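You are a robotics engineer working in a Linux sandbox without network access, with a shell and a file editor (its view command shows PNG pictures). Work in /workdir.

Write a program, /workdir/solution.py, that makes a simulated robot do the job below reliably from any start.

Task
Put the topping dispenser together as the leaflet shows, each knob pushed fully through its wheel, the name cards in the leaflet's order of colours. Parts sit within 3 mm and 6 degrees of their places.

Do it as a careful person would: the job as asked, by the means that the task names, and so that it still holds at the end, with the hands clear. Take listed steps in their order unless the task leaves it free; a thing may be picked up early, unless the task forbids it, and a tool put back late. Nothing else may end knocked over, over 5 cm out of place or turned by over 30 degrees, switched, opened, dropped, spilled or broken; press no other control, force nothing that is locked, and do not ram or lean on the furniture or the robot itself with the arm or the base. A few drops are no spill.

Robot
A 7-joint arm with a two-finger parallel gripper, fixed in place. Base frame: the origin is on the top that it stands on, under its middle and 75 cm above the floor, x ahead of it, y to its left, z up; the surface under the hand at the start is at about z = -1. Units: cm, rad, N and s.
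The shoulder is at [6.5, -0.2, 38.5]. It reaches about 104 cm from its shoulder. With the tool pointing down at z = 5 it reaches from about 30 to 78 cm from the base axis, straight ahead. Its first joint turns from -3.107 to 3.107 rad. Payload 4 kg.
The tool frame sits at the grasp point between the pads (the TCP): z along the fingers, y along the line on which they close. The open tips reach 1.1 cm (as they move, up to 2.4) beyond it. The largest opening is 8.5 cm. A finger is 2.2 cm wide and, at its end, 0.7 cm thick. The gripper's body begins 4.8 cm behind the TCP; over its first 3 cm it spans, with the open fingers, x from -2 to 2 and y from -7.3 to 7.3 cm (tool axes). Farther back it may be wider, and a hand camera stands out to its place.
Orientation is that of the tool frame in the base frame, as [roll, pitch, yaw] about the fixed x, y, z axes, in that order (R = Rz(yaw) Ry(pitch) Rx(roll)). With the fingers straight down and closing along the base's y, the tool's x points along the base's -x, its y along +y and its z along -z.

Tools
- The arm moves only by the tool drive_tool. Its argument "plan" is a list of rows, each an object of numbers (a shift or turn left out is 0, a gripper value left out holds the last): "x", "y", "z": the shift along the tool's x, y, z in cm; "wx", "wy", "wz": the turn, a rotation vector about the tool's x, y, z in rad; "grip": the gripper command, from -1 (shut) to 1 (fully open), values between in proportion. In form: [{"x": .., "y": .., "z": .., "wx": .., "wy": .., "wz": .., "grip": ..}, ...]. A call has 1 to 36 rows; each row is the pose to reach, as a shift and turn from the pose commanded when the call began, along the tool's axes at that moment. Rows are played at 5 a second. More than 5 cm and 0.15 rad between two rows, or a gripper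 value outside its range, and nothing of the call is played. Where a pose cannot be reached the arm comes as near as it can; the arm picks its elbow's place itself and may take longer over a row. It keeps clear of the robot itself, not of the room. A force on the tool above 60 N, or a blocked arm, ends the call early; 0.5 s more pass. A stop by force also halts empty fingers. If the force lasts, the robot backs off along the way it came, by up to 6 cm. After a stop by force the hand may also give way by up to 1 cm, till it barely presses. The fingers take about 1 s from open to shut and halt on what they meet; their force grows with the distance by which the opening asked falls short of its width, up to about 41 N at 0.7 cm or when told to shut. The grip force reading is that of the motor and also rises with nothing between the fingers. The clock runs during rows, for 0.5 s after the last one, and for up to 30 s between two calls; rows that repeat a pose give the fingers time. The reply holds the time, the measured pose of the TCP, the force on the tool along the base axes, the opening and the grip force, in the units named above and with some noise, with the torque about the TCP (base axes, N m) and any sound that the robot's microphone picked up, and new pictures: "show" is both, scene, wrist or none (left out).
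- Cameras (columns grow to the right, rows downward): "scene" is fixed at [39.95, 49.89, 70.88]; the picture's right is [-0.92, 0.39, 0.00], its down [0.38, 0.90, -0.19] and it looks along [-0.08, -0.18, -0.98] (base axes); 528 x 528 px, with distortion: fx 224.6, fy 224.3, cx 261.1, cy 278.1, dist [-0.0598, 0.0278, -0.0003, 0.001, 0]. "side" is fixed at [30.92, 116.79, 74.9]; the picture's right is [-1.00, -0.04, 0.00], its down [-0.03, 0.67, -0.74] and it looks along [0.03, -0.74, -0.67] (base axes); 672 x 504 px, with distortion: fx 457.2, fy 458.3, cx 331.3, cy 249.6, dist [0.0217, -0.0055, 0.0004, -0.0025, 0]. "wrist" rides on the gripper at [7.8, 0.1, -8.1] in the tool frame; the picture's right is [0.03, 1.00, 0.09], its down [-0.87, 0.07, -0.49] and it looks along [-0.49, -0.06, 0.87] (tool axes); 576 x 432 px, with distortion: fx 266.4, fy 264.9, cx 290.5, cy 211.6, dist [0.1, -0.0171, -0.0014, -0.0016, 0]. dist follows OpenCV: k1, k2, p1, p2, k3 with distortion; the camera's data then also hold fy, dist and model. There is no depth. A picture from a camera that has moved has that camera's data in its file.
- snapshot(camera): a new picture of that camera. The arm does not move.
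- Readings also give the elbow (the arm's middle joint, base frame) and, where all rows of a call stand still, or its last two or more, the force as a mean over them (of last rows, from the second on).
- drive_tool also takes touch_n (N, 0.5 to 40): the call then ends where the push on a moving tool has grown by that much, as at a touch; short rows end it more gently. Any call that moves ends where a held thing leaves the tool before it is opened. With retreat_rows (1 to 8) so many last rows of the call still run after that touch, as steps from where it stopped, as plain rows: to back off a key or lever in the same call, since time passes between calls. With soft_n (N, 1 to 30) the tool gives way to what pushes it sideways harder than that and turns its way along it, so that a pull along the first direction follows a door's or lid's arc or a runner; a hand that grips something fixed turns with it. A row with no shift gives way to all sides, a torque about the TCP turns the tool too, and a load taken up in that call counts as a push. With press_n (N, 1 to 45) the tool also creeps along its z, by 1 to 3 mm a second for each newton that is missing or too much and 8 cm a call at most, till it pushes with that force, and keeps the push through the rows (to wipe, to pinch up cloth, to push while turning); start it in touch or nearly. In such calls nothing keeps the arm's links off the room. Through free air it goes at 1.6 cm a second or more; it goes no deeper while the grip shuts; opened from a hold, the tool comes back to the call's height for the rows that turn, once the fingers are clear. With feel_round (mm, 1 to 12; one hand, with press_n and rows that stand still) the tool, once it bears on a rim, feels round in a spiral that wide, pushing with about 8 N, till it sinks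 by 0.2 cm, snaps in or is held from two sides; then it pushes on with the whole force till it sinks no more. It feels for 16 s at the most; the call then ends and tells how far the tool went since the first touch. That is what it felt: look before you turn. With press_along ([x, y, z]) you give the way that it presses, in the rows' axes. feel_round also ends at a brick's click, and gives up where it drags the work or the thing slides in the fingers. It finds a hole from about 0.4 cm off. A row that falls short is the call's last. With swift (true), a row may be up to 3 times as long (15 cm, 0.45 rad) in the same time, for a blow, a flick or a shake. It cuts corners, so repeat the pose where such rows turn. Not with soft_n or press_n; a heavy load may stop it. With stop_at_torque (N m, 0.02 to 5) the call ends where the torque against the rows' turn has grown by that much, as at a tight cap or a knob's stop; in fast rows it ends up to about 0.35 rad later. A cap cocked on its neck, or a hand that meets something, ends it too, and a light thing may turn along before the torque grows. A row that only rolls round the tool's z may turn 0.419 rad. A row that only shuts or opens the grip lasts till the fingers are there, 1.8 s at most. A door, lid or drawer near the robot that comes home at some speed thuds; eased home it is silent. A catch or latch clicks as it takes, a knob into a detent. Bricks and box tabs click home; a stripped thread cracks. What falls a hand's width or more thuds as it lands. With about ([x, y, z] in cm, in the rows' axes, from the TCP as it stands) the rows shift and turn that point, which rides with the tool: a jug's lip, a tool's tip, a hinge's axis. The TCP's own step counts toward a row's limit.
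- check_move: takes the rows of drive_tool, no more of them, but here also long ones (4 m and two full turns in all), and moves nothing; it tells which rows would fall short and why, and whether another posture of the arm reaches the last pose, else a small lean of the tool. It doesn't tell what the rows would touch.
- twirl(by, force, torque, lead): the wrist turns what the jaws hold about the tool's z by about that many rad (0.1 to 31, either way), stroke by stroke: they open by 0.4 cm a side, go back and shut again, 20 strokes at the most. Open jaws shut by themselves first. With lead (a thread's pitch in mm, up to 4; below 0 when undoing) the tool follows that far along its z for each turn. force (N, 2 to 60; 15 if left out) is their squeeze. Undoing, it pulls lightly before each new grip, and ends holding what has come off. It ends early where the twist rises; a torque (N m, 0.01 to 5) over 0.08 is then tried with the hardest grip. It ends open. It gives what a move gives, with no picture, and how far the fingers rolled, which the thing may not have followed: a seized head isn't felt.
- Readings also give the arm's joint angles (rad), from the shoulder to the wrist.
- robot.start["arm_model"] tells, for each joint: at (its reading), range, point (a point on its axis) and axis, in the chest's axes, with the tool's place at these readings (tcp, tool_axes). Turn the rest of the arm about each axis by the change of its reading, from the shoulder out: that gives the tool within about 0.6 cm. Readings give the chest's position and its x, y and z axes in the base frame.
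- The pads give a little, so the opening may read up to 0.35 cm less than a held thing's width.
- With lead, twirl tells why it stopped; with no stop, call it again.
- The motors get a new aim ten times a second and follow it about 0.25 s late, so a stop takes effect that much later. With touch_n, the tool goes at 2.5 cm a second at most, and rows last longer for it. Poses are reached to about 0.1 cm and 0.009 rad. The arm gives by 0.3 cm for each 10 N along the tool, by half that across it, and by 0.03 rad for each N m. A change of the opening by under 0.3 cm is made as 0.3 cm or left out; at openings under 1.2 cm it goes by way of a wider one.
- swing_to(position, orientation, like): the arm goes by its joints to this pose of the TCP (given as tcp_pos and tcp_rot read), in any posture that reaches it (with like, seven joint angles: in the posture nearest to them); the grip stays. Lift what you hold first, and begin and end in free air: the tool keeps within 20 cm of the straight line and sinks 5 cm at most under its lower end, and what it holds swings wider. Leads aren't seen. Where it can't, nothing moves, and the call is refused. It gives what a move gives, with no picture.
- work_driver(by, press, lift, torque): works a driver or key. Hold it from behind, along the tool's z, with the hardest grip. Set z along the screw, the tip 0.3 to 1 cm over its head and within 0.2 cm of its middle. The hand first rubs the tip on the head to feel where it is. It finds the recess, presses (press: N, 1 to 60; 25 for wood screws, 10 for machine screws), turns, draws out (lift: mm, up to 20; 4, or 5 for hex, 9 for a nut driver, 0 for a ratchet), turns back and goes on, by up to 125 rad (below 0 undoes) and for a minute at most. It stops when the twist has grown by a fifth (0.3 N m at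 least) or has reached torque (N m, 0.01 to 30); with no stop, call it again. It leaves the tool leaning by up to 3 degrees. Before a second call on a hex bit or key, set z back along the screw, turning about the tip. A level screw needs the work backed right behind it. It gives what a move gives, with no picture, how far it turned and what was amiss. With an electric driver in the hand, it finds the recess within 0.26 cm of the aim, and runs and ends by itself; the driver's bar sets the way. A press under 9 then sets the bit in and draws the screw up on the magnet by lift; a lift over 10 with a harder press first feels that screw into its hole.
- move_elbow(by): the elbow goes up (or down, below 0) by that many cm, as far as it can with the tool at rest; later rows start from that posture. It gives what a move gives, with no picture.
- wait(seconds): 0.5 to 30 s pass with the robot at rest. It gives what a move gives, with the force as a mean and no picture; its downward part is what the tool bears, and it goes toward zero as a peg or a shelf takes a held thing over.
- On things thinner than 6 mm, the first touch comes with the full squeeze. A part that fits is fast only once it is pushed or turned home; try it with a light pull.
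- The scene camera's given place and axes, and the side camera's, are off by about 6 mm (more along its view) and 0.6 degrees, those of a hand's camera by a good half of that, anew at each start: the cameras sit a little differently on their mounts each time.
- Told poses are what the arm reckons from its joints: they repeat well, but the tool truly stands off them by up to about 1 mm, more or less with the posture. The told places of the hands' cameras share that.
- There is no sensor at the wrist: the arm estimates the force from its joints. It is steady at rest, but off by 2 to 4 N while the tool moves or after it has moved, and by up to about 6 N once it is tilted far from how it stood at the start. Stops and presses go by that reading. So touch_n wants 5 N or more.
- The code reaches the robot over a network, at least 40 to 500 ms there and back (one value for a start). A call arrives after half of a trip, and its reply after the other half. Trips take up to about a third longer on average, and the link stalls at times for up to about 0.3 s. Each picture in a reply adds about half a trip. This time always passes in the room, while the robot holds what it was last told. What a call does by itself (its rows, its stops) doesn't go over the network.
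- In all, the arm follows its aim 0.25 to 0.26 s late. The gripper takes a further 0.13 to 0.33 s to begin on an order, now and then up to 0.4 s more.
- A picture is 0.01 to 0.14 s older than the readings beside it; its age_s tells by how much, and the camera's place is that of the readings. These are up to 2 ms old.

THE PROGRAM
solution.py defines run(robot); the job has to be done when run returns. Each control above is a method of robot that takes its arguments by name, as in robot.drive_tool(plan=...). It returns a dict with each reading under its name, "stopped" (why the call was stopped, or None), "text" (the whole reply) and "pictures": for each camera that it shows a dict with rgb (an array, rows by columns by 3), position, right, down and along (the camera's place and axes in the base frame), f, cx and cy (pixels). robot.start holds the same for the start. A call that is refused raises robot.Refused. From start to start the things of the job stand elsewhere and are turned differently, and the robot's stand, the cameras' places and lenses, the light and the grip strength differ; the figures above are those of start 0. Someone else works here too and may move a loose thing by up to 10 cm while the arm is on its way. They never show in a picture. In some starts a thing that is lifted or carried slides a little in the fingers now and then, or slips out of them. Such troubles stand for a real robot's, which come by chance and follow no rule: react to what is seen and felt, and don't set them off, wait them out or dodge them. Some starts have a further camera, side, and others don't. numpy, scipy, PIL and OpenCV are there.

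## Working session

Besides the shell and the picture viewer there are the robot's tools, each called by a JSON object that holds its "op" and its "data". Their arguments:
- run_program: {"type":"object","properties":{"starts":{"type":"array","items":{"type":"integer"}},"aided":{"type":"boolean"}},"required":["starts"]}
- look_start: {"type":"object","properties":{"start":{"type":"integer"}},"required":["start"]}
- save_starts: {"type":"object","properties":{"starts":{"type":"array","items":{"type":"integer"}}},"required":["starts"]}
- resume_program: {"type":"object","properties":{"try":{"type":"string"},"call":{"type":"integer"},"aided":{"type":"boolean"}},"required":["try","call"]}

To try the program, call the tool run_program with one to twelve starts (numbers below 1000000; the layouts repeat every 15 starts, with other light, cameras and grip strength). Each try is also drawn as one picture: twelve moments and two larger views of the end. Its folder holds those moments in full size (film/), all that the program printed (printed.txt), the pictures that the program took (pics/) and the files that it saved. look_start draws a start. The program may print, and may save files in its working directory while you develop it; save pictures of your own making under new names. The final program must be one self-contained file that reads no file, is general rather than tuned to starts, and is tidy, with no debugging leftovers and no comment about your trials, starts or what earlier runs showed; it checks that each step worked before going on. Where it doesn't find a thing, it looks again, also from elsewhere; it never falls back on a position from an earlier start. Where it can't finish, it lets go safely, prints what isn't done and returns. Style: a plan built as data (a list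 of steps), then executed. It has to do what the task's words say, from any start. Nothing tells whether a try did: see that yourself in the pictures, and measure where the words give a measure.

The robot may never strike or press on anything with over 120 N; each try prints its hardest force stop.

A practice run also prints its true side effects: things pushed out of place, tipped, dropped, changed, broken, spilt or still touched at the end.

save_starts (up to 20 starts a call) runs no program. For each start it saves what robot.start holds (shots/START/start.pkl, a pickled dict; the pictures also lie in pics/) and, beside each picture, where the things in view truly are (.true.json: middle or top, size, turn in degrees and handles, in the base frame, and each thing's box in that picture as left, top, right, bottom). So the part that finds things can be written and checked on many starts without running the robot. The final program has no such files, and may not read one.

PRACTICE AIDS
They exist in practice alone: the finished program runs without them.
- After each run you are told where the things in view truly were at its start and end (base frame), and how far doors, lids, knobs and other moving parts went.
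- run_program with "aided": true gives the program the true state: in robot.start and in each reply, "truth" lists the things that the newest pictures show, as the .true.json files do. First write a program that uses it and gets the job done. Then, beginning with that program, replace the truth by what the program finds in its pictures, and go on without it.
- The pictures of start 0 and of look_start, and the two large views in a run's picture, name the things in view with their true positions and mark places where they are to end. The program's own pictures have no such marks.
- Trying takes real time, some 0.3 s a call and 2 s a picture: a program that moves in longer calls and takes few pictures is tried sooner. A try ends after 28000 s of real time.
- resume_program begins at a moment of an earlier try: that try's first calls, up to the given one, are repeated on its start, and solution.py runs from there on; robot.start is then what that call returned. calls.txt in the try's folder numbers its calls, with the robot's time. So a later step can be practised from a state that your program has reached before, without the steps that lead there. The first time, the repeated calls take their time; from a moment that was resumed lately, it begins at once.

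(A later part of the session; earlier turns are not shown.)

```bash
cd /workdir && cat src/a_base.py src/b_shape.py src/c_parts.py
```

```text
import contextlib
import functools
import itertools
import math
from dataclasses import dataclass, field

import cv2
import numpy as np
from scipy.spatial import ConvexHull
from scipy.spatial.distance import cdist
from scipy.spatial.transform import Rotation

# ----------------------------------------------------------------------------------------------
# Rigid transforms (4 x 4, cm)
# ----------------------------------------------------------------------------------------------

X, Y, Z = np.eye(3)
DEG = math.pi / 180


def rotation(vector):
    return cv2.Rodrigues(np.array(vector, float))[0]


def rotation_vector(matrix):
    return Rotation.from_matrix(matrix).as_rotvec()


def frame(position=(0, 0, 0), axes=None):
    pose = np.eye(4)
    pose[:3, 3] = position
    if axes is not None:
        pose[:3, :3] = axes
    return pose


def shift(x=0.0, y=0.0, z=0.0):
    return frame((x, y, z))


def turn(axis, angle):
    return frame(axes=rotation(np.asarray(axis) * angle))


def inverse(pose):
    return frame(-pose[:3, :3].T @ pose[:3, 3], pose[:3, :3].T)


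def apply(pose, points):
    return np.asarray(points, float) @ pose[:3, :3].T + pose[:3, 3]


def nudged(pose, step):
    """The pose after a small shift and turn along its own axes."""
    return pose @ frame(step[:3], rotation(step[3:]))


def difference(pose, other):
    """The shift and turn, along the axes of pose, that lead to other."""
    between = inverse(pose) @ other
    return np.r_[between[:3, 3], rotation_vector(between[:3, :3])]


def adjoint(pose):
    """Maps a small shift and turn along a pose's own axes to the same motion along its parent's."""
    axes = pose[:3, :3]
    return np.block([[axes, np.cross(pose[:3, 3], axes.T).T], [np.zeros((3, 3)), axes]])


def apart(pose, other):
    step = difference(pose, other)
    return np.linalg.norm(step[:3]), np.linalg.norm(step[3:])


def moved(pose, offset):
    return frame(pose[:3, 3] + offset, pose[:3, :3])


def heading(pose):
    return math.atan2(pose[1, 0], pose[0, 0])


def wrapped(angle, period=2 * math.pi):
    return (angle + period / 2) % period - period / 2


def tilt(tool):
    """The angle between the fingers and straight down."""
    return math.acos(np.clip(-tool[2, 2], -1, 1))


def turns(axis, count):
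    return [turn(axis, 2 * math.pi * k / count) for k in range(count)]


def unit(vector):
    return vector / np.maximum(np.linalg.norm(vector, axis=-1, keepdims=True), 1e-12)


def orthonormal(axes):
    left, _, right = np.linalg.svd(axes)
    return left @ right


# ----------------------------------------------------------------------------------------------
# Shapes: unions of convex pieces, each with its rough colour
# ----------------------------------------------------------------------------------------------

NOTHING, MATT, SHINY, CLEAR, VAGUE = range(5)


class Piece:
    """The convex hull of some corners. A clear piece tints what is behind it; a vague one only hides it."""

    def __init__(self, corners, colour=(0, 0, 0), finish=MATT):
        self.corners, self.colour, self.finish = np.array(corners, float), np.array(colour, float), finish
        planes = ConvexHull(self.corners).equations
        self.planes = planes[np.unique(planes.round(4) + 0.0, axis=0, return_index=True)[1]]

    def edges(self):
        on_face = np.abs(self.corners @ self.planes[:, :3].T + self.planes[:, 3]) < 1e-4
        shared = on_face.astype(int) @ on_face.T
        return [(self.corners[i], self.corners[j]) for i, j in zip(*np.nonzero(np.triu(shared, 1) >= 2))]

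    def placed(self, pose):
        return Piece(apply(pose, self.corners), self.colour, self.finish)


def span(extent):
    return (-extent, extent) if np.isscalar(extent) else extent


def box(x, y, z, *look, **kind):
    return Piece(list(itertools.product(span(x), span(y), span(z))), *look, **kind)


def loft(axis, sections, *look, **kind):
    """The hull of outlines that lie across the axis with that index, given as (outline, place) pairs."""
    return Piece([np.insert(np.array(point, float), axis, place) for outline, place in sections for point in outline],
                 *look, **kind)


def prism(outline, axis, extent, *look, **kind):
    return loft(axis, [(outline, end) for end in span(extent)], *look, **kind)


def polygon(radius, sides):
    angles = np.arange(sides) * 2 * math.pi / sides
    return radius * np.c_[np.cos(angles), np.sin(angles)]


def rounded(half_x, half_y, radius):
    return [(arc + (half_x - radius, half_y - radius)) * signs
            for signs in itertools.product((1, -1), (1, -1)) for arc in polygon(radius, 8)[:3]]


def turned(pieces, axis, count):
    return [piece.placed(pose) for pose in turns(axis, count) for piece in pieces]


def mirrored(pieces, *axes):
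    for axis in axes:
        pieces = pieces + [piece.placed(frame(axes=np.eye(3) - 2 * np.outer(axis, axis))) for piece in pieces]
    return pieces


class Shape:
    """Pieces, with points along their edges."""

    def __init__(self, pieces, spacing=1.0):
        self.pieces = pieces
        self.corners = np.vstack([piece.corners for piece in pieces])
        self.low, self.high = self.corners.min(0), self.corners.max(0)
        self.middle, self.radius = (self.low + self.high) / 2, np.linalg.norm(self.high - self.low) / 2
        self.planes = np.vstack([piece.planes for piece in pieces]).astype(np.float32)
        self.first = np.cumsum([0] + [len(piece.planes) for piece in pieces[:-1]])
        self.colours = np.array([piece.colour for piece in pieces])
        self.finishes = np.array([piece.finish for piece in pieces])
        points, tangents = [np.zeros((0, 3))], [np.zeros((0, 3))]
        for a, b in (edge for piece in pieces if piece.finish != VAGUE for edge in piece.edges()):
            count = int(np.linalg.norm(b - a) / spacing + 0.75)
            points.append(a + np.outer((np.arange(count) + 0.5) / max(count, 1), b - a))
            tangents.append(np.tile(unit(b - a), (count, 1)))
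        points = np.vstack(points)
        keep = self.distance(points) > -0.02
        self.points, self.tangents = points[keep], np.vstack(tangents)[keep]
        self.skin = np.vstack([self.points, self.corners])

    def distance(self, points):
        """A lower bound of each point's distance from the shape, below 0 inside it."""
        heights = self.planes[:, :3] @ points.astype(np.float32).T + self.planes[:, 3:]
        return np.maximum.reduceat(heights, self.first).min(0)

    def gap(self, other, pose, most):
        """The room between this shape and another at a pose in its frame, up to most."""
        for shape, points in ((self, apply(pose, other.skin)), (other, apply(inverse(pose), self.skin))):
            near = ((points > shape.low - most) & (points < shape.high + most)).all(1)
            most = shape.distance(points[near]).min(initial=most)
        return most

    def cast(self, origin, rays):
        """For each ray the range of its first solid hit, the piece and normal there, and that of a clear hit."""
        rate = self.planes[:, :3] @ rays.astype(np.float32).T + np.float32(1e-9)
        reach = -(self.planes[:, :3] @ origin + self.planes[:, 3]).astype(np.float32)[:, None] / rate
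        entries = np.where(rate < 0, reach, -np.inf)
        enter = np.maximum.reduceat(entries, self.first)
        leave = np.minimum.reduceat(np.where(rate > 0, reach, np.inf), self.first)
        ranges = np.where((enter < leave) & (enter > 0), enter, np.inf)
        veil = ranges[self.finishes == CLEAR].min(0, initial=np.inf)
        ranges[self.finishes == CLEAR] = np.inf
        nearest = ranges.min(0)
        return nearest, ranges.argmin(0), self.planes[(entries == nearest).argmax(0), :3], veil

# ----------------------------------------------------------------------------------------------
# The things of the job. Each stands on z = 0 of its own frame, or has its axis along y.
# In the stand's frame the origin is under the middle hole and the front is towards -y.
# ----------------------------------------------------------------------------------------------

TABLE, TINT = np.array([0.66, 0.78, 0.68]), np.array([0.38, 0.49, 0.48])
BLACK, DARK, GREY = (0.07, 0.07, 0.07), (0.29, 0.29, 0.31), (0.7, 0.71, 0.75)
STEEL, WHITE, GLASS = (0.82, 0.82, 0.85), (0.9, 0.89, 0.88), (0.56, 0.65, 0.7)
RED, BLUE = (0.75, 0.2, 0.15), (0.42, 0.57, 0.75)
CARD_COLOURS = {"orange": (0.9, 0.55, 0.25), "purple": (0.6, 0.3, 0.75), "teal": (0.25, 0.65, 0.65)}

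PITCH, STAND_FLOOR, STAND_TOP, RAIL_TOP, SLOT_Y = 10.5, 0.55, 8.6, 7.78, -6.39
CHUTE_TOP, SPIGOT, AXLE_HEIGHT = 6.6, 1.6, 5.1
HOPPER_TOP, COLLAR_DEPTH, LIP = 11.5, 0.7, 0.8
KNOB_TIP, KNOB_SHOULDER, KNOB_HEAD = 4.35, -1.35, -3.38
LEAFLET_PAGE = shift(z=0.48) @ turn(X, 60 * DEG)
LEAFLET_STRIPS = [(4.9, 2.05, 0), (10.5, 2.05, 0), (16.2, 2.05, 0)]


def stand_shape():
    def strip(y, z, half_gap, *look):
        return mirrored([box((PITCH + half_gap, 17), y, z, *look), box((half_gap, PITCH - half_gap), y, z, *look)], X)

    top, rail, slot, inside = (7.76, STAND_TOP), (6.3, RAIL_TOP), (SLOT_Y - 0.26, SLOT_Y + 0.26), (STAND_FLOOR, 7.76)
    return Shape([box(17, (-7.12, 4.57), (0.08, STAND_FLOOR), BLACK), box(15.2, (3.2, 4.57), inside, DARK)]
                 + mirrored([box((15.2, 17), (-5.45, 4.57), inside, DARK)], X)
                 + [box(17, (1.7, 4.57), top, DARK), box(17, (-4.49, -1.7), top, DARK)] + strip(1.7, top, 2.2, DARK)
                 + [box(17, (-7.12, slot[0]), rail, STEEL, SHINY), box(17, (slot[1], -4.49), rail, STEEL, SHINY),
                    box(17, slot, (6.3, 6.4), BLACK)] + strip(slot, rail, 2.88, STEEL, SHINY), 0.5)


def catcher_shape():
    sides = [box(14.2, (5.3, 5.6), (0, 1.6), WHITE), box((14.55, 14.85), 4.95, (0, 1.6), WHITE)]
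    return Shape([prism(rounded(14.8, 5.55, 0.8), 2, (0, 0.25), WHITE)] + mirrored(sides[:1], Y)
                 + mirrored(sides[1:], X), 0.6)


def chute_shape():
    walls = (SPIGOT, CHUTE_TOP)
    cheek = prism([(2.42, 3), (2.42, 6.3), (1.5, 6.3), (0.86, 5.4), (0.86, 3)], 1, (2.0, 2.5), GREY)
    return Shape(mirrored([box((2.5, 2.8), 2.8, walls, GREY)], X) + mirrored([cheek], X, Y)
                 + mirrored([box(2.5, (2.5, 2.8), walls, GREY), box(0.86, (2.0, 2.5), (3, 4.24), GREY)], Y)
                 + [box(2.5, 2.5, (SPIGOT, 2), (0.35, 0.35, 0.37)), box(1.7, 1.2, (2, 2.01), BLACK),
                    box(2.1, 1.6, (0, SPIGOT), GREY)], 0.3)


def wheel_shape():
    return Shape([prism(polygon(0.84, 12), 1, 2.4, RED), prism(polygon(0.52, 6), 1, 2.41, BLACK)]
                 + turned([box((0.7, 2.3), 1.85, 0.11, RED)], Y, 6), 0.3)


def knob_shape():
    shaft = [(polygon(0.5, 6), KNOB_SHOULDER), (polygon(0.5, 6), KNOB_TIP - 0.7), (polygon(0.23, 6), KNOB_TIP)]
    return Shape([prism(polygon(1.62, 24), 1, (-4.35, -2.4), (0.17, 0.17, 0.17)), loft(1, shaft, STEEL, SHINY),
                  prism(polygon(0.68, 12), 1, (-2.4, KNOB_SHOULDER), (0.17, 0.17, 0.17))], 0.2)


def hopper_shape():
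    funnel = [([(-3.23, 3.23), (3.23, 3.23), (2.4, 2.4), (-2.4, 2.4)], 1.15),
              ([(-4.3, 4.3), (4.3, 4.3), (4, 4), (-4, 4)], 3.5)]
    return Shape(turned([loft(2, funnel, finish=CLEAR), box(4.0, (4.0, 4.3), (3.5, HOPPER_TOP - 0.03), finish=CLEAR),
                         box(3.9, (4.0, 4.3), (HOPPER_TOP - 0.02, HOPPER_TOP), GLASS),
                         box(3.23, (2.9, 3.23), (0, COLLAR_DEPTH), BLACK),
                         box(3.23, (2.4, 3.23), (COLLAR_DEPTH, 1.14), BLACK)], Z, 4), 0.4)


def lid_shape():
    return Shape([prism(rounded(4.4, 4.4, 0.6), 2, (LIP, 1.3), DARK), box(3.9, 3.9, (0, LIP), DARK),
                  prism(polygon(1.2, 12), 2, (1.3, 3.1), DARK), prism(polygon(1.08, 12), 2, (3.1, 3.3), STEEL)], 0.4)


def card_shape(colour):
    return Shape([box(2.8, 0.2, (0, 3.4), colour)], 0.2)


def tray_shape():
    return Shape([box(11.5, (-12.2, -1), (0, 0.6), BLUE), box(11.5, 1, (0, 1.7), BLUE),
                  box(10.5, (-4.9, -4), (0.6, 1.8), BLUE)], 0.8)


def on_leaflet(pieces):
    return [piece.placed(LEAFLET_PAGE) for piece in pieces]


def leaflet_shape(x=20.7, y=(0, 30.2)):
    return Shape(on_leaflet([box(x, y, (-0.2, 0), WHITE, SHINY), box((1.3, 19.7), (3.1, 8), (0, 0.01), DARK)]), 0.8)


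def tip_reach(opening):
    """How far the fingertips stand beyond the TCP."""
    return 1.1 + math.sqrt(32.66 - (opening / 2 - 0.62) ** 2) - math.sqrt(32.66 - (4.25 - 0.62) ** 2)


def fingers(opening):
    tip, half = tip_reach(opening), opening / 2
    pad = [(x * side, tip - z) for side in (-1, 1) for x, z in ((1.1, 3.75), (1.1, 0.45), (0.65, 0))]
    back = [(half + 0.65, tip - 0.4), (half + 1.35, tip - 1.1), (half + 1.35, tip - 4), (half + 0.65, tip - 4)]
    link = [(half - 0.1, tip - 3.8), (half + 1.4, tip - 3.8), (half + 3.1, tip - 4.6), (6.3 + half / 4.25, -7.5),
            (6.3 + half / 4.25, -9.5), (0.3, -9.5)]
    return mirrored([prism(pad, 1, (half, half + 0.65), (0.2, 0.2, 0.2)), prism(back, 0, 1.1, finish=VAGUE),
                     prism(link, 0, 2, finish=VAGUE)], Y) + [box(2, 4, (-11, -4.8), finish=VAGUE)]


@functools.lru_cache(maxsize=None)
def finger_shape(opening):
    return Shape(fingers(opening), 0.25)


@functools.lru_cache(maxsize=None)
def hand_shape(opening):
    """The fingers, the gripper's body, its cameras and the wrist."""
    return Shape([Piece(piece.corners) for piece in fingers(opening)]
                 + [prism(polygon(4.0, 8), 2, (-16, -8.8)), prism(polygon(5.0, 8), 2, (-35, -16)),
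                    box((3, 10.3), 1.8, (-12.5, -8.3)), box((3.5, 8), 4.6, (-17.5, -14.3)),
                    box((-5.3, -2.9), 2, (-12.6, -8.8))], 1.2)
```

```bash
cd /workdir && cat src/d_view.py src/e_arm.py
```

```text
# ----------------------------------------------------------------------------------------------
# Pictures, and finding shapes in them
# ----------------------------------------------------------------------------------------------

class Camera:
    """A camera's error of mounting: its true pose is its told pose times pose."""

    def __init__(self):
        self.pose = np.eye(4)


class Body:
    """A shape at a pose, which is given in the frame of what it rides on, else in the base frame."""

    def __init__(self, shape, pose, on=None):
        self.shape, self.pose, self.on = shape, pose, on

    @property
    def place(self):
        return self.pose if self.on is None else self.on.place @ self.pose

    def ride(self, carrier):
        """Stays where it is, but from now on moves with a carrier, or with none."""
        self.pose, self.on = self.place if carrier is None else inverse(carrier.place) @ self.place, carrier


def told_pose(picture):
    return frame(picture["position"], orthonormal(np.array([picture["right"], picture["down"], picture["along"]]).T))


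class View:
    def __init__(self, picture, camera, riders=()):
        self.told, self.camera, self.riders = told_pose(picture), camera, list(riders)
        self.focal = np.array([picture["f"], picture.get("fy", picture["f"])])
        self.centre = np.array([picture["cx"], picture["cy"]])
        self.dist = np.array(picture.get("dist", np.zeros(5)), float)
        self.rgb = np.ascontiguousarray(picture["rgb"], np.uint8)
        self.size = np.array(self.rgb.shape[1::-1])

    @property
    def pose(self):
        return self.told @ self.camera.pose

    def levelled(self):
        """The picture, scaled so that the commonest bright greenish colour becomes the table's."""
        colours = cv2.blur(self.rgb, (5, 5))[::6, ::6].reshape(-1, 3) + 1.0
        logs = np.log(colours)
        features = np.c_[logs[:, 1] / 0.2, (logs[:, 1] - logs[:, 0]) / 0.03, (logs[:, 1] - logs[:, 2]) / 0.03]
        weights = np.clip(logs[:, 1] - logs[:, 0], 1e-3, 0.1) * colours[:, 1] ** 2
        nearness = np.exp(-0.5 * cdist(features[::13], features, "sqeuclidean")) * weights
        likeliest = nearness[nearness.sum(1).argmax()]
        return cv2.GaussianBlur(self.rgb * np.float32(TABLE * likeliest.sum() / (likeliest @ colours)), (0, 0), 0.8)

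    def pixels(self, local):
        """Where points given in the camera's frame show; far outside if they don't."""
        depth = np.maximum(local[..., 2], 1e-3)
        x, y = local[..., 0] / depth, local[..., 1] / depth
        r2 = x * x + y * y
        k1, k2, p1, p2, k3 = self.dist
        gain = 1 + r2 * (k1 + r2 * (k2 + r2 * k3))
        bent = np.stack([x * gain + 2 * p1 * x * y + p2 * (r2 + 2 * x * x),
                         y * gain + p1 * (r2 + 2 * y * y) + 2 * p2 * x * y], -1)
        return np.where((r2 < 2.6)[..., None], bent * self.focal + self.centre, -1000.0)

    def project(self, points):
        return self.pixels(apply(inverse(self.pose), points))

    def shows(self, pixels, margin=3):
        return ((pixels >= margin) & (pixels < self.size - 1 - margin)).all(-1)

    def trace(self, rays, bodies):
        """The range, expected colour and finish of what lies along rays (base frame)."""
        eye = self.pose[:3, 3]
        ranges, veils, colours = np.full(len(rays), 1e3), np.full(len(rays), 1e3), np.tile(TABLE, (len(rays), 1))
        finishes = np.full(len(rays), NOTHING)
        for body in bodies:
            pose, shape = body.place, body.shape
            towards = apply(pose, shape.middle) - eye
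            near = np.flatnonzero(towards @ towards - np.maximum(rays @ towards, 0) ** 2 < shape.radius ** 2)
            if len(near):
                reach, piece, normal, veil = shape.cast(apply(inverse(pose), eye), rays[near] @ pose[:3, :3])
                first = reach < ranges[near]
                light = 0.55 + 0.45 * np.clip(normal[first] @ pose[2, :3], 0, 1)
                hit, piece = near[first], piece[first]
                ranges[hit], finishes[hit] = reach[first], shape.finishes[piece]
                colours[hit] = shape.colours[piece] * light[:, None]
                veils[near] = np.minimum(veils[near], veil)
        tinted = veils < ranges
        colours[tinted] = 0.4 * colours[tinted] + 0.6 * TINT
        return ranges, colours, np.where(tinted & (finishes == NOTHING), CLEAR, finishes)

    def share_seen(self, points, bodies=()):
        """The share of some points that are in the picture and not hidden."""
        sight = points - self.pose[:3, 3]
        ranges = self.trace(unit(sight), [*bodies, *self.riders])[0]
        return np.mean(self.shows(self.project(points)) & (ranges > np.linalg.norm(sight, axis=1) - 1))

    def expect(self, points, bodies):
        """The colour and finish that should show in line with a grid of points."""
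        _, colours, finishes = self.trace(unit(points.reshape(-1, 3) - self.pose[:3, 3]), bodies)
        return colours.reshape(points.shape).astype(np.float32), finishes.reshape(points.shape[:-1])


def sample(image, pixels):
    pixels = pixels.astype(np.float32)
    return cv2.remap(image, pixels[..., 0], pixels[..., 1], cv2.INTER_LINEAR, borderMode=cv2.BORDER_REPLICATE)


def vivid(colours):
    """Colours with their hue stressed, since shade changes it less than brightness."""
    return 2.5 * colours - 1.5 * colours.mean(-1, keepdims=True)


def matches(view, body, yaws, slide, others, ground):
    """Turns a body about the vertical and slides it by up to slide cm; returns the best (score, pose) pairs.

    ground: the bodies on which it lies, if not on the table.
    """
    cell = max(0.28, body.shape.radius / 24)
    rim, room = round(1.0 / cell), math.ceil(slide / cell)
    ticks = np.arange(-room - rim - int(body.shape.radius / cell), room + rim + int(body.shape.radius / cell) + 1) * cell
    middle = apply(body.place, body.shape.middle)
    points = middle + np.stack([*np.meshgrid(ticks, ticks), np.zeros((len(ticks),) * 2)], -1)
    pixels = view.project(points)
    known, finishes = view.expect(points, list(others) + view.riders)
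    seen = vivid(sample(view.levelled, pixels) - known)
    seen[(finishes == VAGUE) | ~view.shows(pixels)] = 0
    seen += np.random.default_rng(0).normal(0, 0.03, seen.shape).astype(np.float32)
    best, best_yaw = np.zeros((2 * room + 1,) * 2, np.float32), np.zeros((2 * room + 1,) * 2)
    inner = points[room:-room, room:-room]
    background = view.expect(inner, ground)[0]
    for yaw in yaws:
        trial = Body(body.shape, frame(middle) @ turn(Z, yaw) @ moved(body.place, -middle))
        colours = view.expect(inner, [trial, *ground])[0] - background
        if not colours.any():
            continue
        mask = cv2.dilate(np.uint8(colours.any(2)), np.ones((2 * rim + 1,) * 2, np.uint8))
        left, top, width, height = cv2.boundingRect(mask)
        cut = np.s_[top:top + height, left:left + width]
        score = cv2.matchTemplate(seen[top:top + height + 2 * room, left:left + width + 2 * room],
                                  vivid(cv2.GaussianBlur(colours, (0, 0), 0.7))[cut], cv2.TM_CCOEFF_NORMED,
                                  mask=mask[cut])
        best_yaw[score > best] = yaw
        best = np.fmax(best, score)
    peaks = np.argwhere((best == cv2.dilate(best, np.ones((9, 9), np.uint8))) & (best > 0.3))
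    return [(float(best[row, column]), frame(middle + ((column - room) * cell, (row - room) * cell, 0))
             @ turn(Z, best_yaw[row, column]) @ moved(body.place, -middle)) for row, column in peaks]


class Outline:
    """The edge points of a body that a view should show, with the colour step expected at each."""

    def __init__(self, view, body, others, most=400):
        self.view, self.body = view, body
        self.points, self.tangents = body.shape.points, body.shape.tangents
        local, pixels, normals = self.locate()
        inside = np.flatnonzero(view.shows(pixels))
        local, normals = local[inside], normals[inside]
        across = np.c_[normals, np.zeros(len(local))] * local[:, 2:] * 0.6 / view.focal[0]
        rays = unit(np.vstack([local + across, local - across])) @ view.pose[:3, :3].T
        scene = [body] + [other for other in [*others, *view.riders] if other is not body]
        ranges, colours, finishes = (np.stack(np.split(part, 2)) for part in view.trace(rays, scene))
        step = colours[0] - colours[1]
        contrast, shiny = np.linalg.norm(vivid(step), axis=1), (finishes == SHINY).any(0)
        unhidden = ranges.min(0, initial=1e3) > 0.988 * np.linalg.norm(local, axis=1) - 0.05
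        keep = np.flatnonzero(unhidden & (finishes != VAGUE).all(0) & (contrast > np.where(shiny, 0.1, 0.2)))
        if len(keep) > most:
            keep = keep[np.linspace(0, len(keep) - 1, most).astype(int)]
        self.points, self.tangents, self.step = self.points[inside[keep]], self.tangents[inside[keep]], unit(step[keep])
        glassy = (finishes.min(0, initial=VAGUE) == NOTHING) & (finishes.max(0, initial=NOTHING) == CLEAR)
        self.either_way, self.found = (shiny & (contrast < 0.7) | glassy)[keep], pixels[inside[keep]]

    def locate(self):
        to_camera = inverse(self.view.pose) @ self.body.place
        local = apply(to_camera, self.points)
        pixels = self.view.pixels(local)
        along = unit(self.view.pixels(local + 0.01 * self.tangents @ to_camera[:3, :3].T) - pixels)
        return local, pixels, along[:, ::-1] * (1, -1)

    def profiles(self, reach):
        """The colours across each point, every half pixel, and how well they step as expected."""
        _, pixels, normals = self.locate()
        spots = pixels[:, None] + np.arange(-reach - 3, reach + 3.01, 0.5)[:, None] * normals[:, None]
        colours = sum(sample(self.view.rgb, spots + slide * normals[:, None, ::-1] * (1, -1)).astype(np.float32)
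                      for slide in (-1, 0, 1)) / 3
        slope = cv2.filter2D(colours, -1, np.array([[-1, -3, -3, 0, 3, 3, 1]]) / 12.0)[:, 5:-5]
        slope = np.where(self.either_way[:, None], np.linalg.norm(slope, axis=2) - 1.5,
                         np.einsum("nkc,nc->nk", slope, self.step))
        before, here, after = slope[:, :-2], slope[:, 1:-1], slope[:, 2:]
        return colours, np.where((here > before) & (here >= after) & (here > 3), here, 0)

    def search(self, reach):
        """Finds for each point the likeliest step within reach (pixels); sets found and strength."""
        _, pixels, normals = self.locate()
        colours, steps = self.profiles(reach)
        rows, offsets = np.arange(len(pixels)), np.arange(-reach, reach + 0.01, 0.5)
        best = (np.sqrt(steps) * np.exp(-0.5 * (offsets / (0.7 * reach)) ** 2)).argmax(1)
        self.strength = np.minimum(steps[rows, best] / 12, 1)
        # A lens blurs light itself, so the middle of a step is taken from the squares of the values.
        rises = np.diff(colours[rows[:, None], best[:, None] + np.arange(13)] ** 2, axis=1)
        rises = np.maximum(np.einsum("nkc,nc->nk", rises, unit(rises[:, 3:-3].sum(1))), 1e-6)
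        ticks, middle = np.arange(-2.75, 3, 0.5), np.zeros(len(rows))
        for _ in range(4):
            weights = rises * np.exp(-0.5 * ((ticks - middle[:, None]) / 1.2) ** 2)
            middle = weights @ ticks / weights.sum(1)
        self.found = pixels + np.where(self.strength > 0, offsets[best] + middle, 0)[:, None] * normals

    def residuals(self):
        """Misses in pixels, and their derivatives by the body's pose and by the camera's."""
        local, pixels, normals = self.locate()
        flat = local[:, :2] / local[:, 2:]
        gain = self.view.focal[0] / local[:, 2:] * (1 + 2 * self.view.dist[0] * (flat ** 2).sum(1, keepdims=True))
        by_local = gain * np.c_[normals, -(normals * flat).sum(1)]
        by_point = by_local @ (inverse(self.view.pose) @ self.body.place)[:3, :3]
        return (((self.found - pixels) * normals).sum(1), np.c_[by_point, np.cross(self.points, by_point)],
                -np.c_[by_local, np.cross(local, by_local)])

    def agreement(self):
        """How many points lie on an edge of the picture."""
        self.search(2)
        return float((np.minimum(2 * self.strength, 1) * (np.abs(self.residuals()[0]) < 1.2)).sum())


class Belief:
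    """Where a body or camera is thought to be, and by how much it may be off, along and about some frame's axes."""

    def __init__(self, thing, cm, degrees, about=None):
        self.thing, self.pose = thing, thing.pose
        spread = np.r_[np.broadcast_to(cm, 3), np.broadcast_to(degrees, 3) * DEG]
        self.root = (np.eye(6) if about is None else adjoint(inverse(about) @ thing.pose)) / spread[:, None]


DRAWS = np.vstack([np.zeros(6), np.random.default_rng(0).normal(size=(1500, 6))])


def seek(views, belief, others, reach=14):
    """Moves a body to the best of many poses drawn from a belief. Returns the share of edge points that it suits."""
    body, rates, merits = belief.thing, [np.zeros((0, 6))], [np.zeros((0, 4 * reach + 1))]
    for outline in (Outline(view, body, others, 300 // len(views)) for view in views):
        if len(outline.points):
            rates.append(outline.residuals()[1])
            merits.append(np.sqrt(np.minimum(outline.profiles(reach)[1] / 12, 1)))
    spread, best = np.linalg.inv(belief.root), np.zeros(6)
    rates, merits = np.float32(2 * np.vstack(rates) @ spread), np.pad(np.vstack(merits), ((0, 0), (6, 6)))
    for scale, count, slack in ((1.0, 1500, 5), (0.3, 500, 3), (0.1, 200, 3)):
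        table = np.float32(np.max([np.roll(merits, k, 1) * (1 - (k / (slack + 1)) ** 2) for k in range(-slack, slack + 1)], 0))
        draws = best + scale * DRAWS[:count]
        columns = np.clip(rates @ np.float32(draws.T) + (2 * reach + 6.5), 0, table.shape[1] - 1).astype(np.int32)
        shares = np.take_along_axis(table, columns, 1).sum(0) / (len(table) + 10)
        best = draws[(shares - 0.004 * (draws ** 2).sum(1)).argmax()]
    body.pose = nudged(body.pose, spread @ best)
    return shares.max()


def fit(sightings, beliefs, others=(), reaches=(3, 2.5, 2)):
    """Moves the things of the beliefs till the bodies' edges meet those in the views.

    sightings: pairs of a view and a body. Returns the share of edge points that agree.
    """
    slots = {id(belief.thing): slice(6 * k, 6 * k + 6) for k, belief in enumerate(beliefs)}
    outlines = []
    for stage, reach in enumerate(reaches):
        if stage in (0, len(reaches) - 2):
            outlines = [Outline(view, body, others) for view, body in sightings]
            outlines = [outline for outline in outlines if len(outline.points)]
        for outline in outlines:
            outline.search(reach)
        for _ in range(2):
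            normal, pull = np.zeros((6 * len(beliefs),) * 2), np.zeros(6 * len(beliefs))
            for belief in beliefs:
                slot, information = slots[id(belief.thing)], belief.root.T @ belief.root
                normal[slot, slot] += information
                pull[slot] += information @ difference(belief.thing.pose, belief.pose)
            for outline in outlines:
                miss, by_body, by_camera = outline.residuals()
                jacobian = np.zeros((len(miss), len(pull)))
                by_carrier = by_body @ adjoint(inverse(outline.body.pose))
                for thing, part in ((outline.body, by_body), (outline.body.on, by_carrier),
                                    (outline.view.camera, by_camera)):
                    if id(thing) in slots:
                        jacobian[:, slots[id(thing)]] = part
                weight = 0.3 * outline.strength / (1 + (miss / (0.35 * reach)) ** 2)
                normal += jacobian.T @ (jacobian * weight[:, None])
                pull += jacobian.T @ (miss * weight)
            step = np.linalg.solve(normal, pull)
            for belief in beliefs:
                belief.thing.pose = nudged(belief.thing.pose, step[slots[id(belief.thing)]])
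    return sum(outline.agreement() for outline in outlines) / (sum(len(outline.points) for outline in outlines) + 10)

# ----------------------------------------------------------------------------------------------
# The arm
# ----------------------------------------------------------------------------------------------

SHOULDER = np.array([6.0, 0.0, 38.5])
UPPER_ARM, FOREARM, WRIST_TO_TCP = 42.1, 31.4, 30.95
FULL_OPENING = 8.5
POINTING_DOWN = turn(X, math.pi)


class Trouble(Exception):
    """Something didn't go as planned."""


def clamp(value, low, high):
    return max(low, min(value, high))


def joints_for(pose):
    """The joint angles for a tool pose, whatever their ranges.

    The elbow is up, but where the wrist is nearly straight it leans sideways with the tool.
    """
    out = pose[:3, 3] - WRIST_TO_TCP * pose[:3, 2] - SHOULDER
    stretch = np.linalg.norm(out)
    elbow = math.acos(clamp((stretch ** 2 - UPPER_ARM ** 2 - FOREARM ** 2) / (2 * UPPER_ARM * FOREARM), -1, 1))
    rise = math.atan2(FOREARM * math.sin(elbow), UPPER_ARM + FOREARM * math.cos(elbow))
    line = rotation(Z * math.atan2(out[1], out[0])) @ rotation(Y * math.acos(out[2] / stretch))
    down, aside, ahead = pose[:3, 2] @ line
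    straightness = clamp((0.55 + elbow - rise - math.atan2(down, ahead)) / 0.35, 0, 1)
    upper = line @ rotation(Z * straightness * clamp(math.atan2(aside, down), -0.5, 0.5)) @ rotation(-Y * rise)
    wrist = rotation(-Y * elbow) @ upper.T @ pose[:3, :3] * (-1, -1, 1)
    return np.r_[ball_angles(upper, math.atan2(out[1], out[0])), elbow, ball_angles(wrist, 0)] * (1, 1, -1, 1, -1, 1, -1)


def ball_angles(axes, near):
    """The turns about z, y and z that make up a rotation, with the first of them nearest to an angle."""
    first = near + wrapped(math.atan2(axes[1, 2], axes[0, 2]) - near, math.pi)
    rest = rotation(-Z * first) @ axes
    return first, math.atan2(rest[0, 2], rest[2, 2]), math.atan2(rest[1, 0], rest[1, 1])


def forearm_pose(joints):
    base, lift, twist, elbow = joints[:4]
    return frame(SHOULDER) @ turn(Z, base) @ turn(Y, lift) @ turn(Z, -twist) @ shift(z=UPPER_ARM) @ turn(Y, elbow)


def pose_for(joints):
    roll, bend, spin = joints[4:]
    return (forearm_pose(joints) @ shift(z=FOREARM) @ turn(Z, -roll) @ turn(Y, bend) @ turn(Z, math.pi - spin)
            @ shift(z=WRIST_TO_TCP))


def strain(joints):
    """How near a posture is to the ends of the joints' ranges; infinite beyond them."""
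    base, lift, twist, elbow, roll, bend, spin = joints
    if not (abs(base) < 2.7 and abs(twist) < 1.1 and 0.25 < elbow < 2.49 and abs(roll) < (1.5 if bend > 0.2 else 0.4)
            and bend < 1.97 and abs(spin) < 2.93 and UPPER_ARM * math.sin(lift) + FOREARM * math.sin(lift + elbow) > 14):
        return math.inf
    return (max(abs(spin) - 2.4, 0) * 2 + max(0.5 - elbow, 0) * 2 + max(elbow - 2.35, 0) * 4
            + max(bend - 1.75, 0) * 3 + abs(twist))


def steps_between(pose, goal, longest):
    """Poses along the straight way to a goal, no further apart than a row may be."""
    step = difference(pose, goal)
    count = math.ceil(max(np.linalg.norm(step[:3]) / longest, np.linalg.norm(step[3:]) / 0.14, 1))
    return [nudged(pose, step * (k + 1) / count) for k in range(count)]


def nearest_on(way, pose):
    """The pose on a way that is nearest to a pose."""
    weights, feet = np.array([1, 1, 1, 100, 100, 100]), []
    for start, end in zip(way, way[1:]):
        step = difference(start, end)
        share = difference(start, pose) @ (weights * step) / (step @ (weights * step) + 1e-9)
        feet.append(nudged(start, clamp(share, 0, 1) * step))
    return min(feet, key=lambda foot: difference(foot, pose) ** 2 @ weights, default=pose)


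def sweep(start, joints, goal, count=None):
    """Pairs of a pose and its joint angles along the way to a goal on which all joints move evenly."""
    change, error = joints_for(goal) - joints, difference(pose_for(joints), start)
    count = count or math.ceil(np.abs(change) @ (14, 14, 10, 10, 6, 6, 3) + 0.01)
    return [(nudged(pose_for(joints + share * change), (1 - share) * error), joints + share * change)
            for share in np.linspace(0, 1, count + 1)[1:]]


class Arm:
    def __init__(self, robot):
        self.robot, self.grip, self.holding = robot, 1.0, False
        self.note(robot.start)

    def note(self, reply, way=()):
        """Takes in a reply. The aim is the pose last commanded: the way's end, or where on it the tool stopped."""
        self.pose = frame(reply["tcp_pos"], Rotation.from_euler("xyz", reply["tcp_rot"]).as_matrix())
        self.opening, self.joints = reply["gripper_width"], np.array(reply["joint angles"])
        self.stopped, self.reply = reply["stopped"], reply
        self.aim = self.pose if not way else nearest_on(way, self.pose) if self.stopped else way[-1]
        if "out of reach" in reply["text"] or apart(self.aim, self.pose)[0] > 1.5:
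            self.aim = self.pose
        if self.holding and self.opening < (self.grip + 1) / 2 * FULL_OPENING + 0.1:
            self.holding = False
            raise Trouble("it slipped out of the fingers")

    def follow(self, way, longest=4.5, rest=0, **options):
        """Drives through the poses of a way and rests for some rows. False if it was stopped."""
        poses = [self.aim]
        for goal in way:
            poses += steps_between(poses[-1], goal, longest)
        poses = poses[1:] + poses[-1:] * rest
        while poses:
            rows = [difference(self.aim, pose) for pose in poses[:36]]
            rows = list(itertools.takewhile(lambda row: np.linalg.norm(row[3:]) < 2.9, rows))
            plan = [dict(zip(("x", "y", "z", "wx", "wy", "wz"), map(float, row)), grip=self.grip) for row in rows]
            self.note(self.robot.drive_tool(plan=plan, **options), [self.aim, *poses[:len(rows)]])
            (cm, rad), poses = apart(self.pose, poses[len(rows) - 1]), poses[len(rows):]
            if self.stopped or cm > 1.5 or rad > 0.1:
                return False
            poses = steps_between(self.aim, poses[0], longest) + poses[1:] if poses else []
        return True

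    def set_opening(self, cm):
        self.grip, self.holding = float(clamp(2 * cm / FULL_OPENING - 1, -1, 1)), False
        self.note(self.robot.drive_tool(plan=[dict(grip=self.grip)] * 2), [self.aim] * 2)

    def close_on(self, width, squeeze):
        self.set_opening(width - squeeze)
        self.holding = max(width - squeeze, width - 0.6, 0) + 0.1 < self.opening < width + 0.3

    def swing(self, goal):
        """Goes to a pose with all joints moving evenly. False if it was stopped."""
        count = math.ceil(abs(joints_for(goal)[0] - self.joints[0]) / 1.2 + 0.01)
        for pose, joints in sweep(self.pose, self.joints, goal, count):
            try:
                reply = self.robot.swing_to(position=pose[:3, 3].tolist(), like=joints.tolist(),
                                            orientation=Rotation.from_matrix(pose[:3, :3]).as_euler("xyz").tolist())
                self.note(reply, [pose])
            except self.robot.Refused:
                self.follow([between for between, _ in sweep(self.pose, self.joints, pose)])
            if self.stopped or apart(self.pose, pose)[0] > 1.5:
                return False
        return True
```

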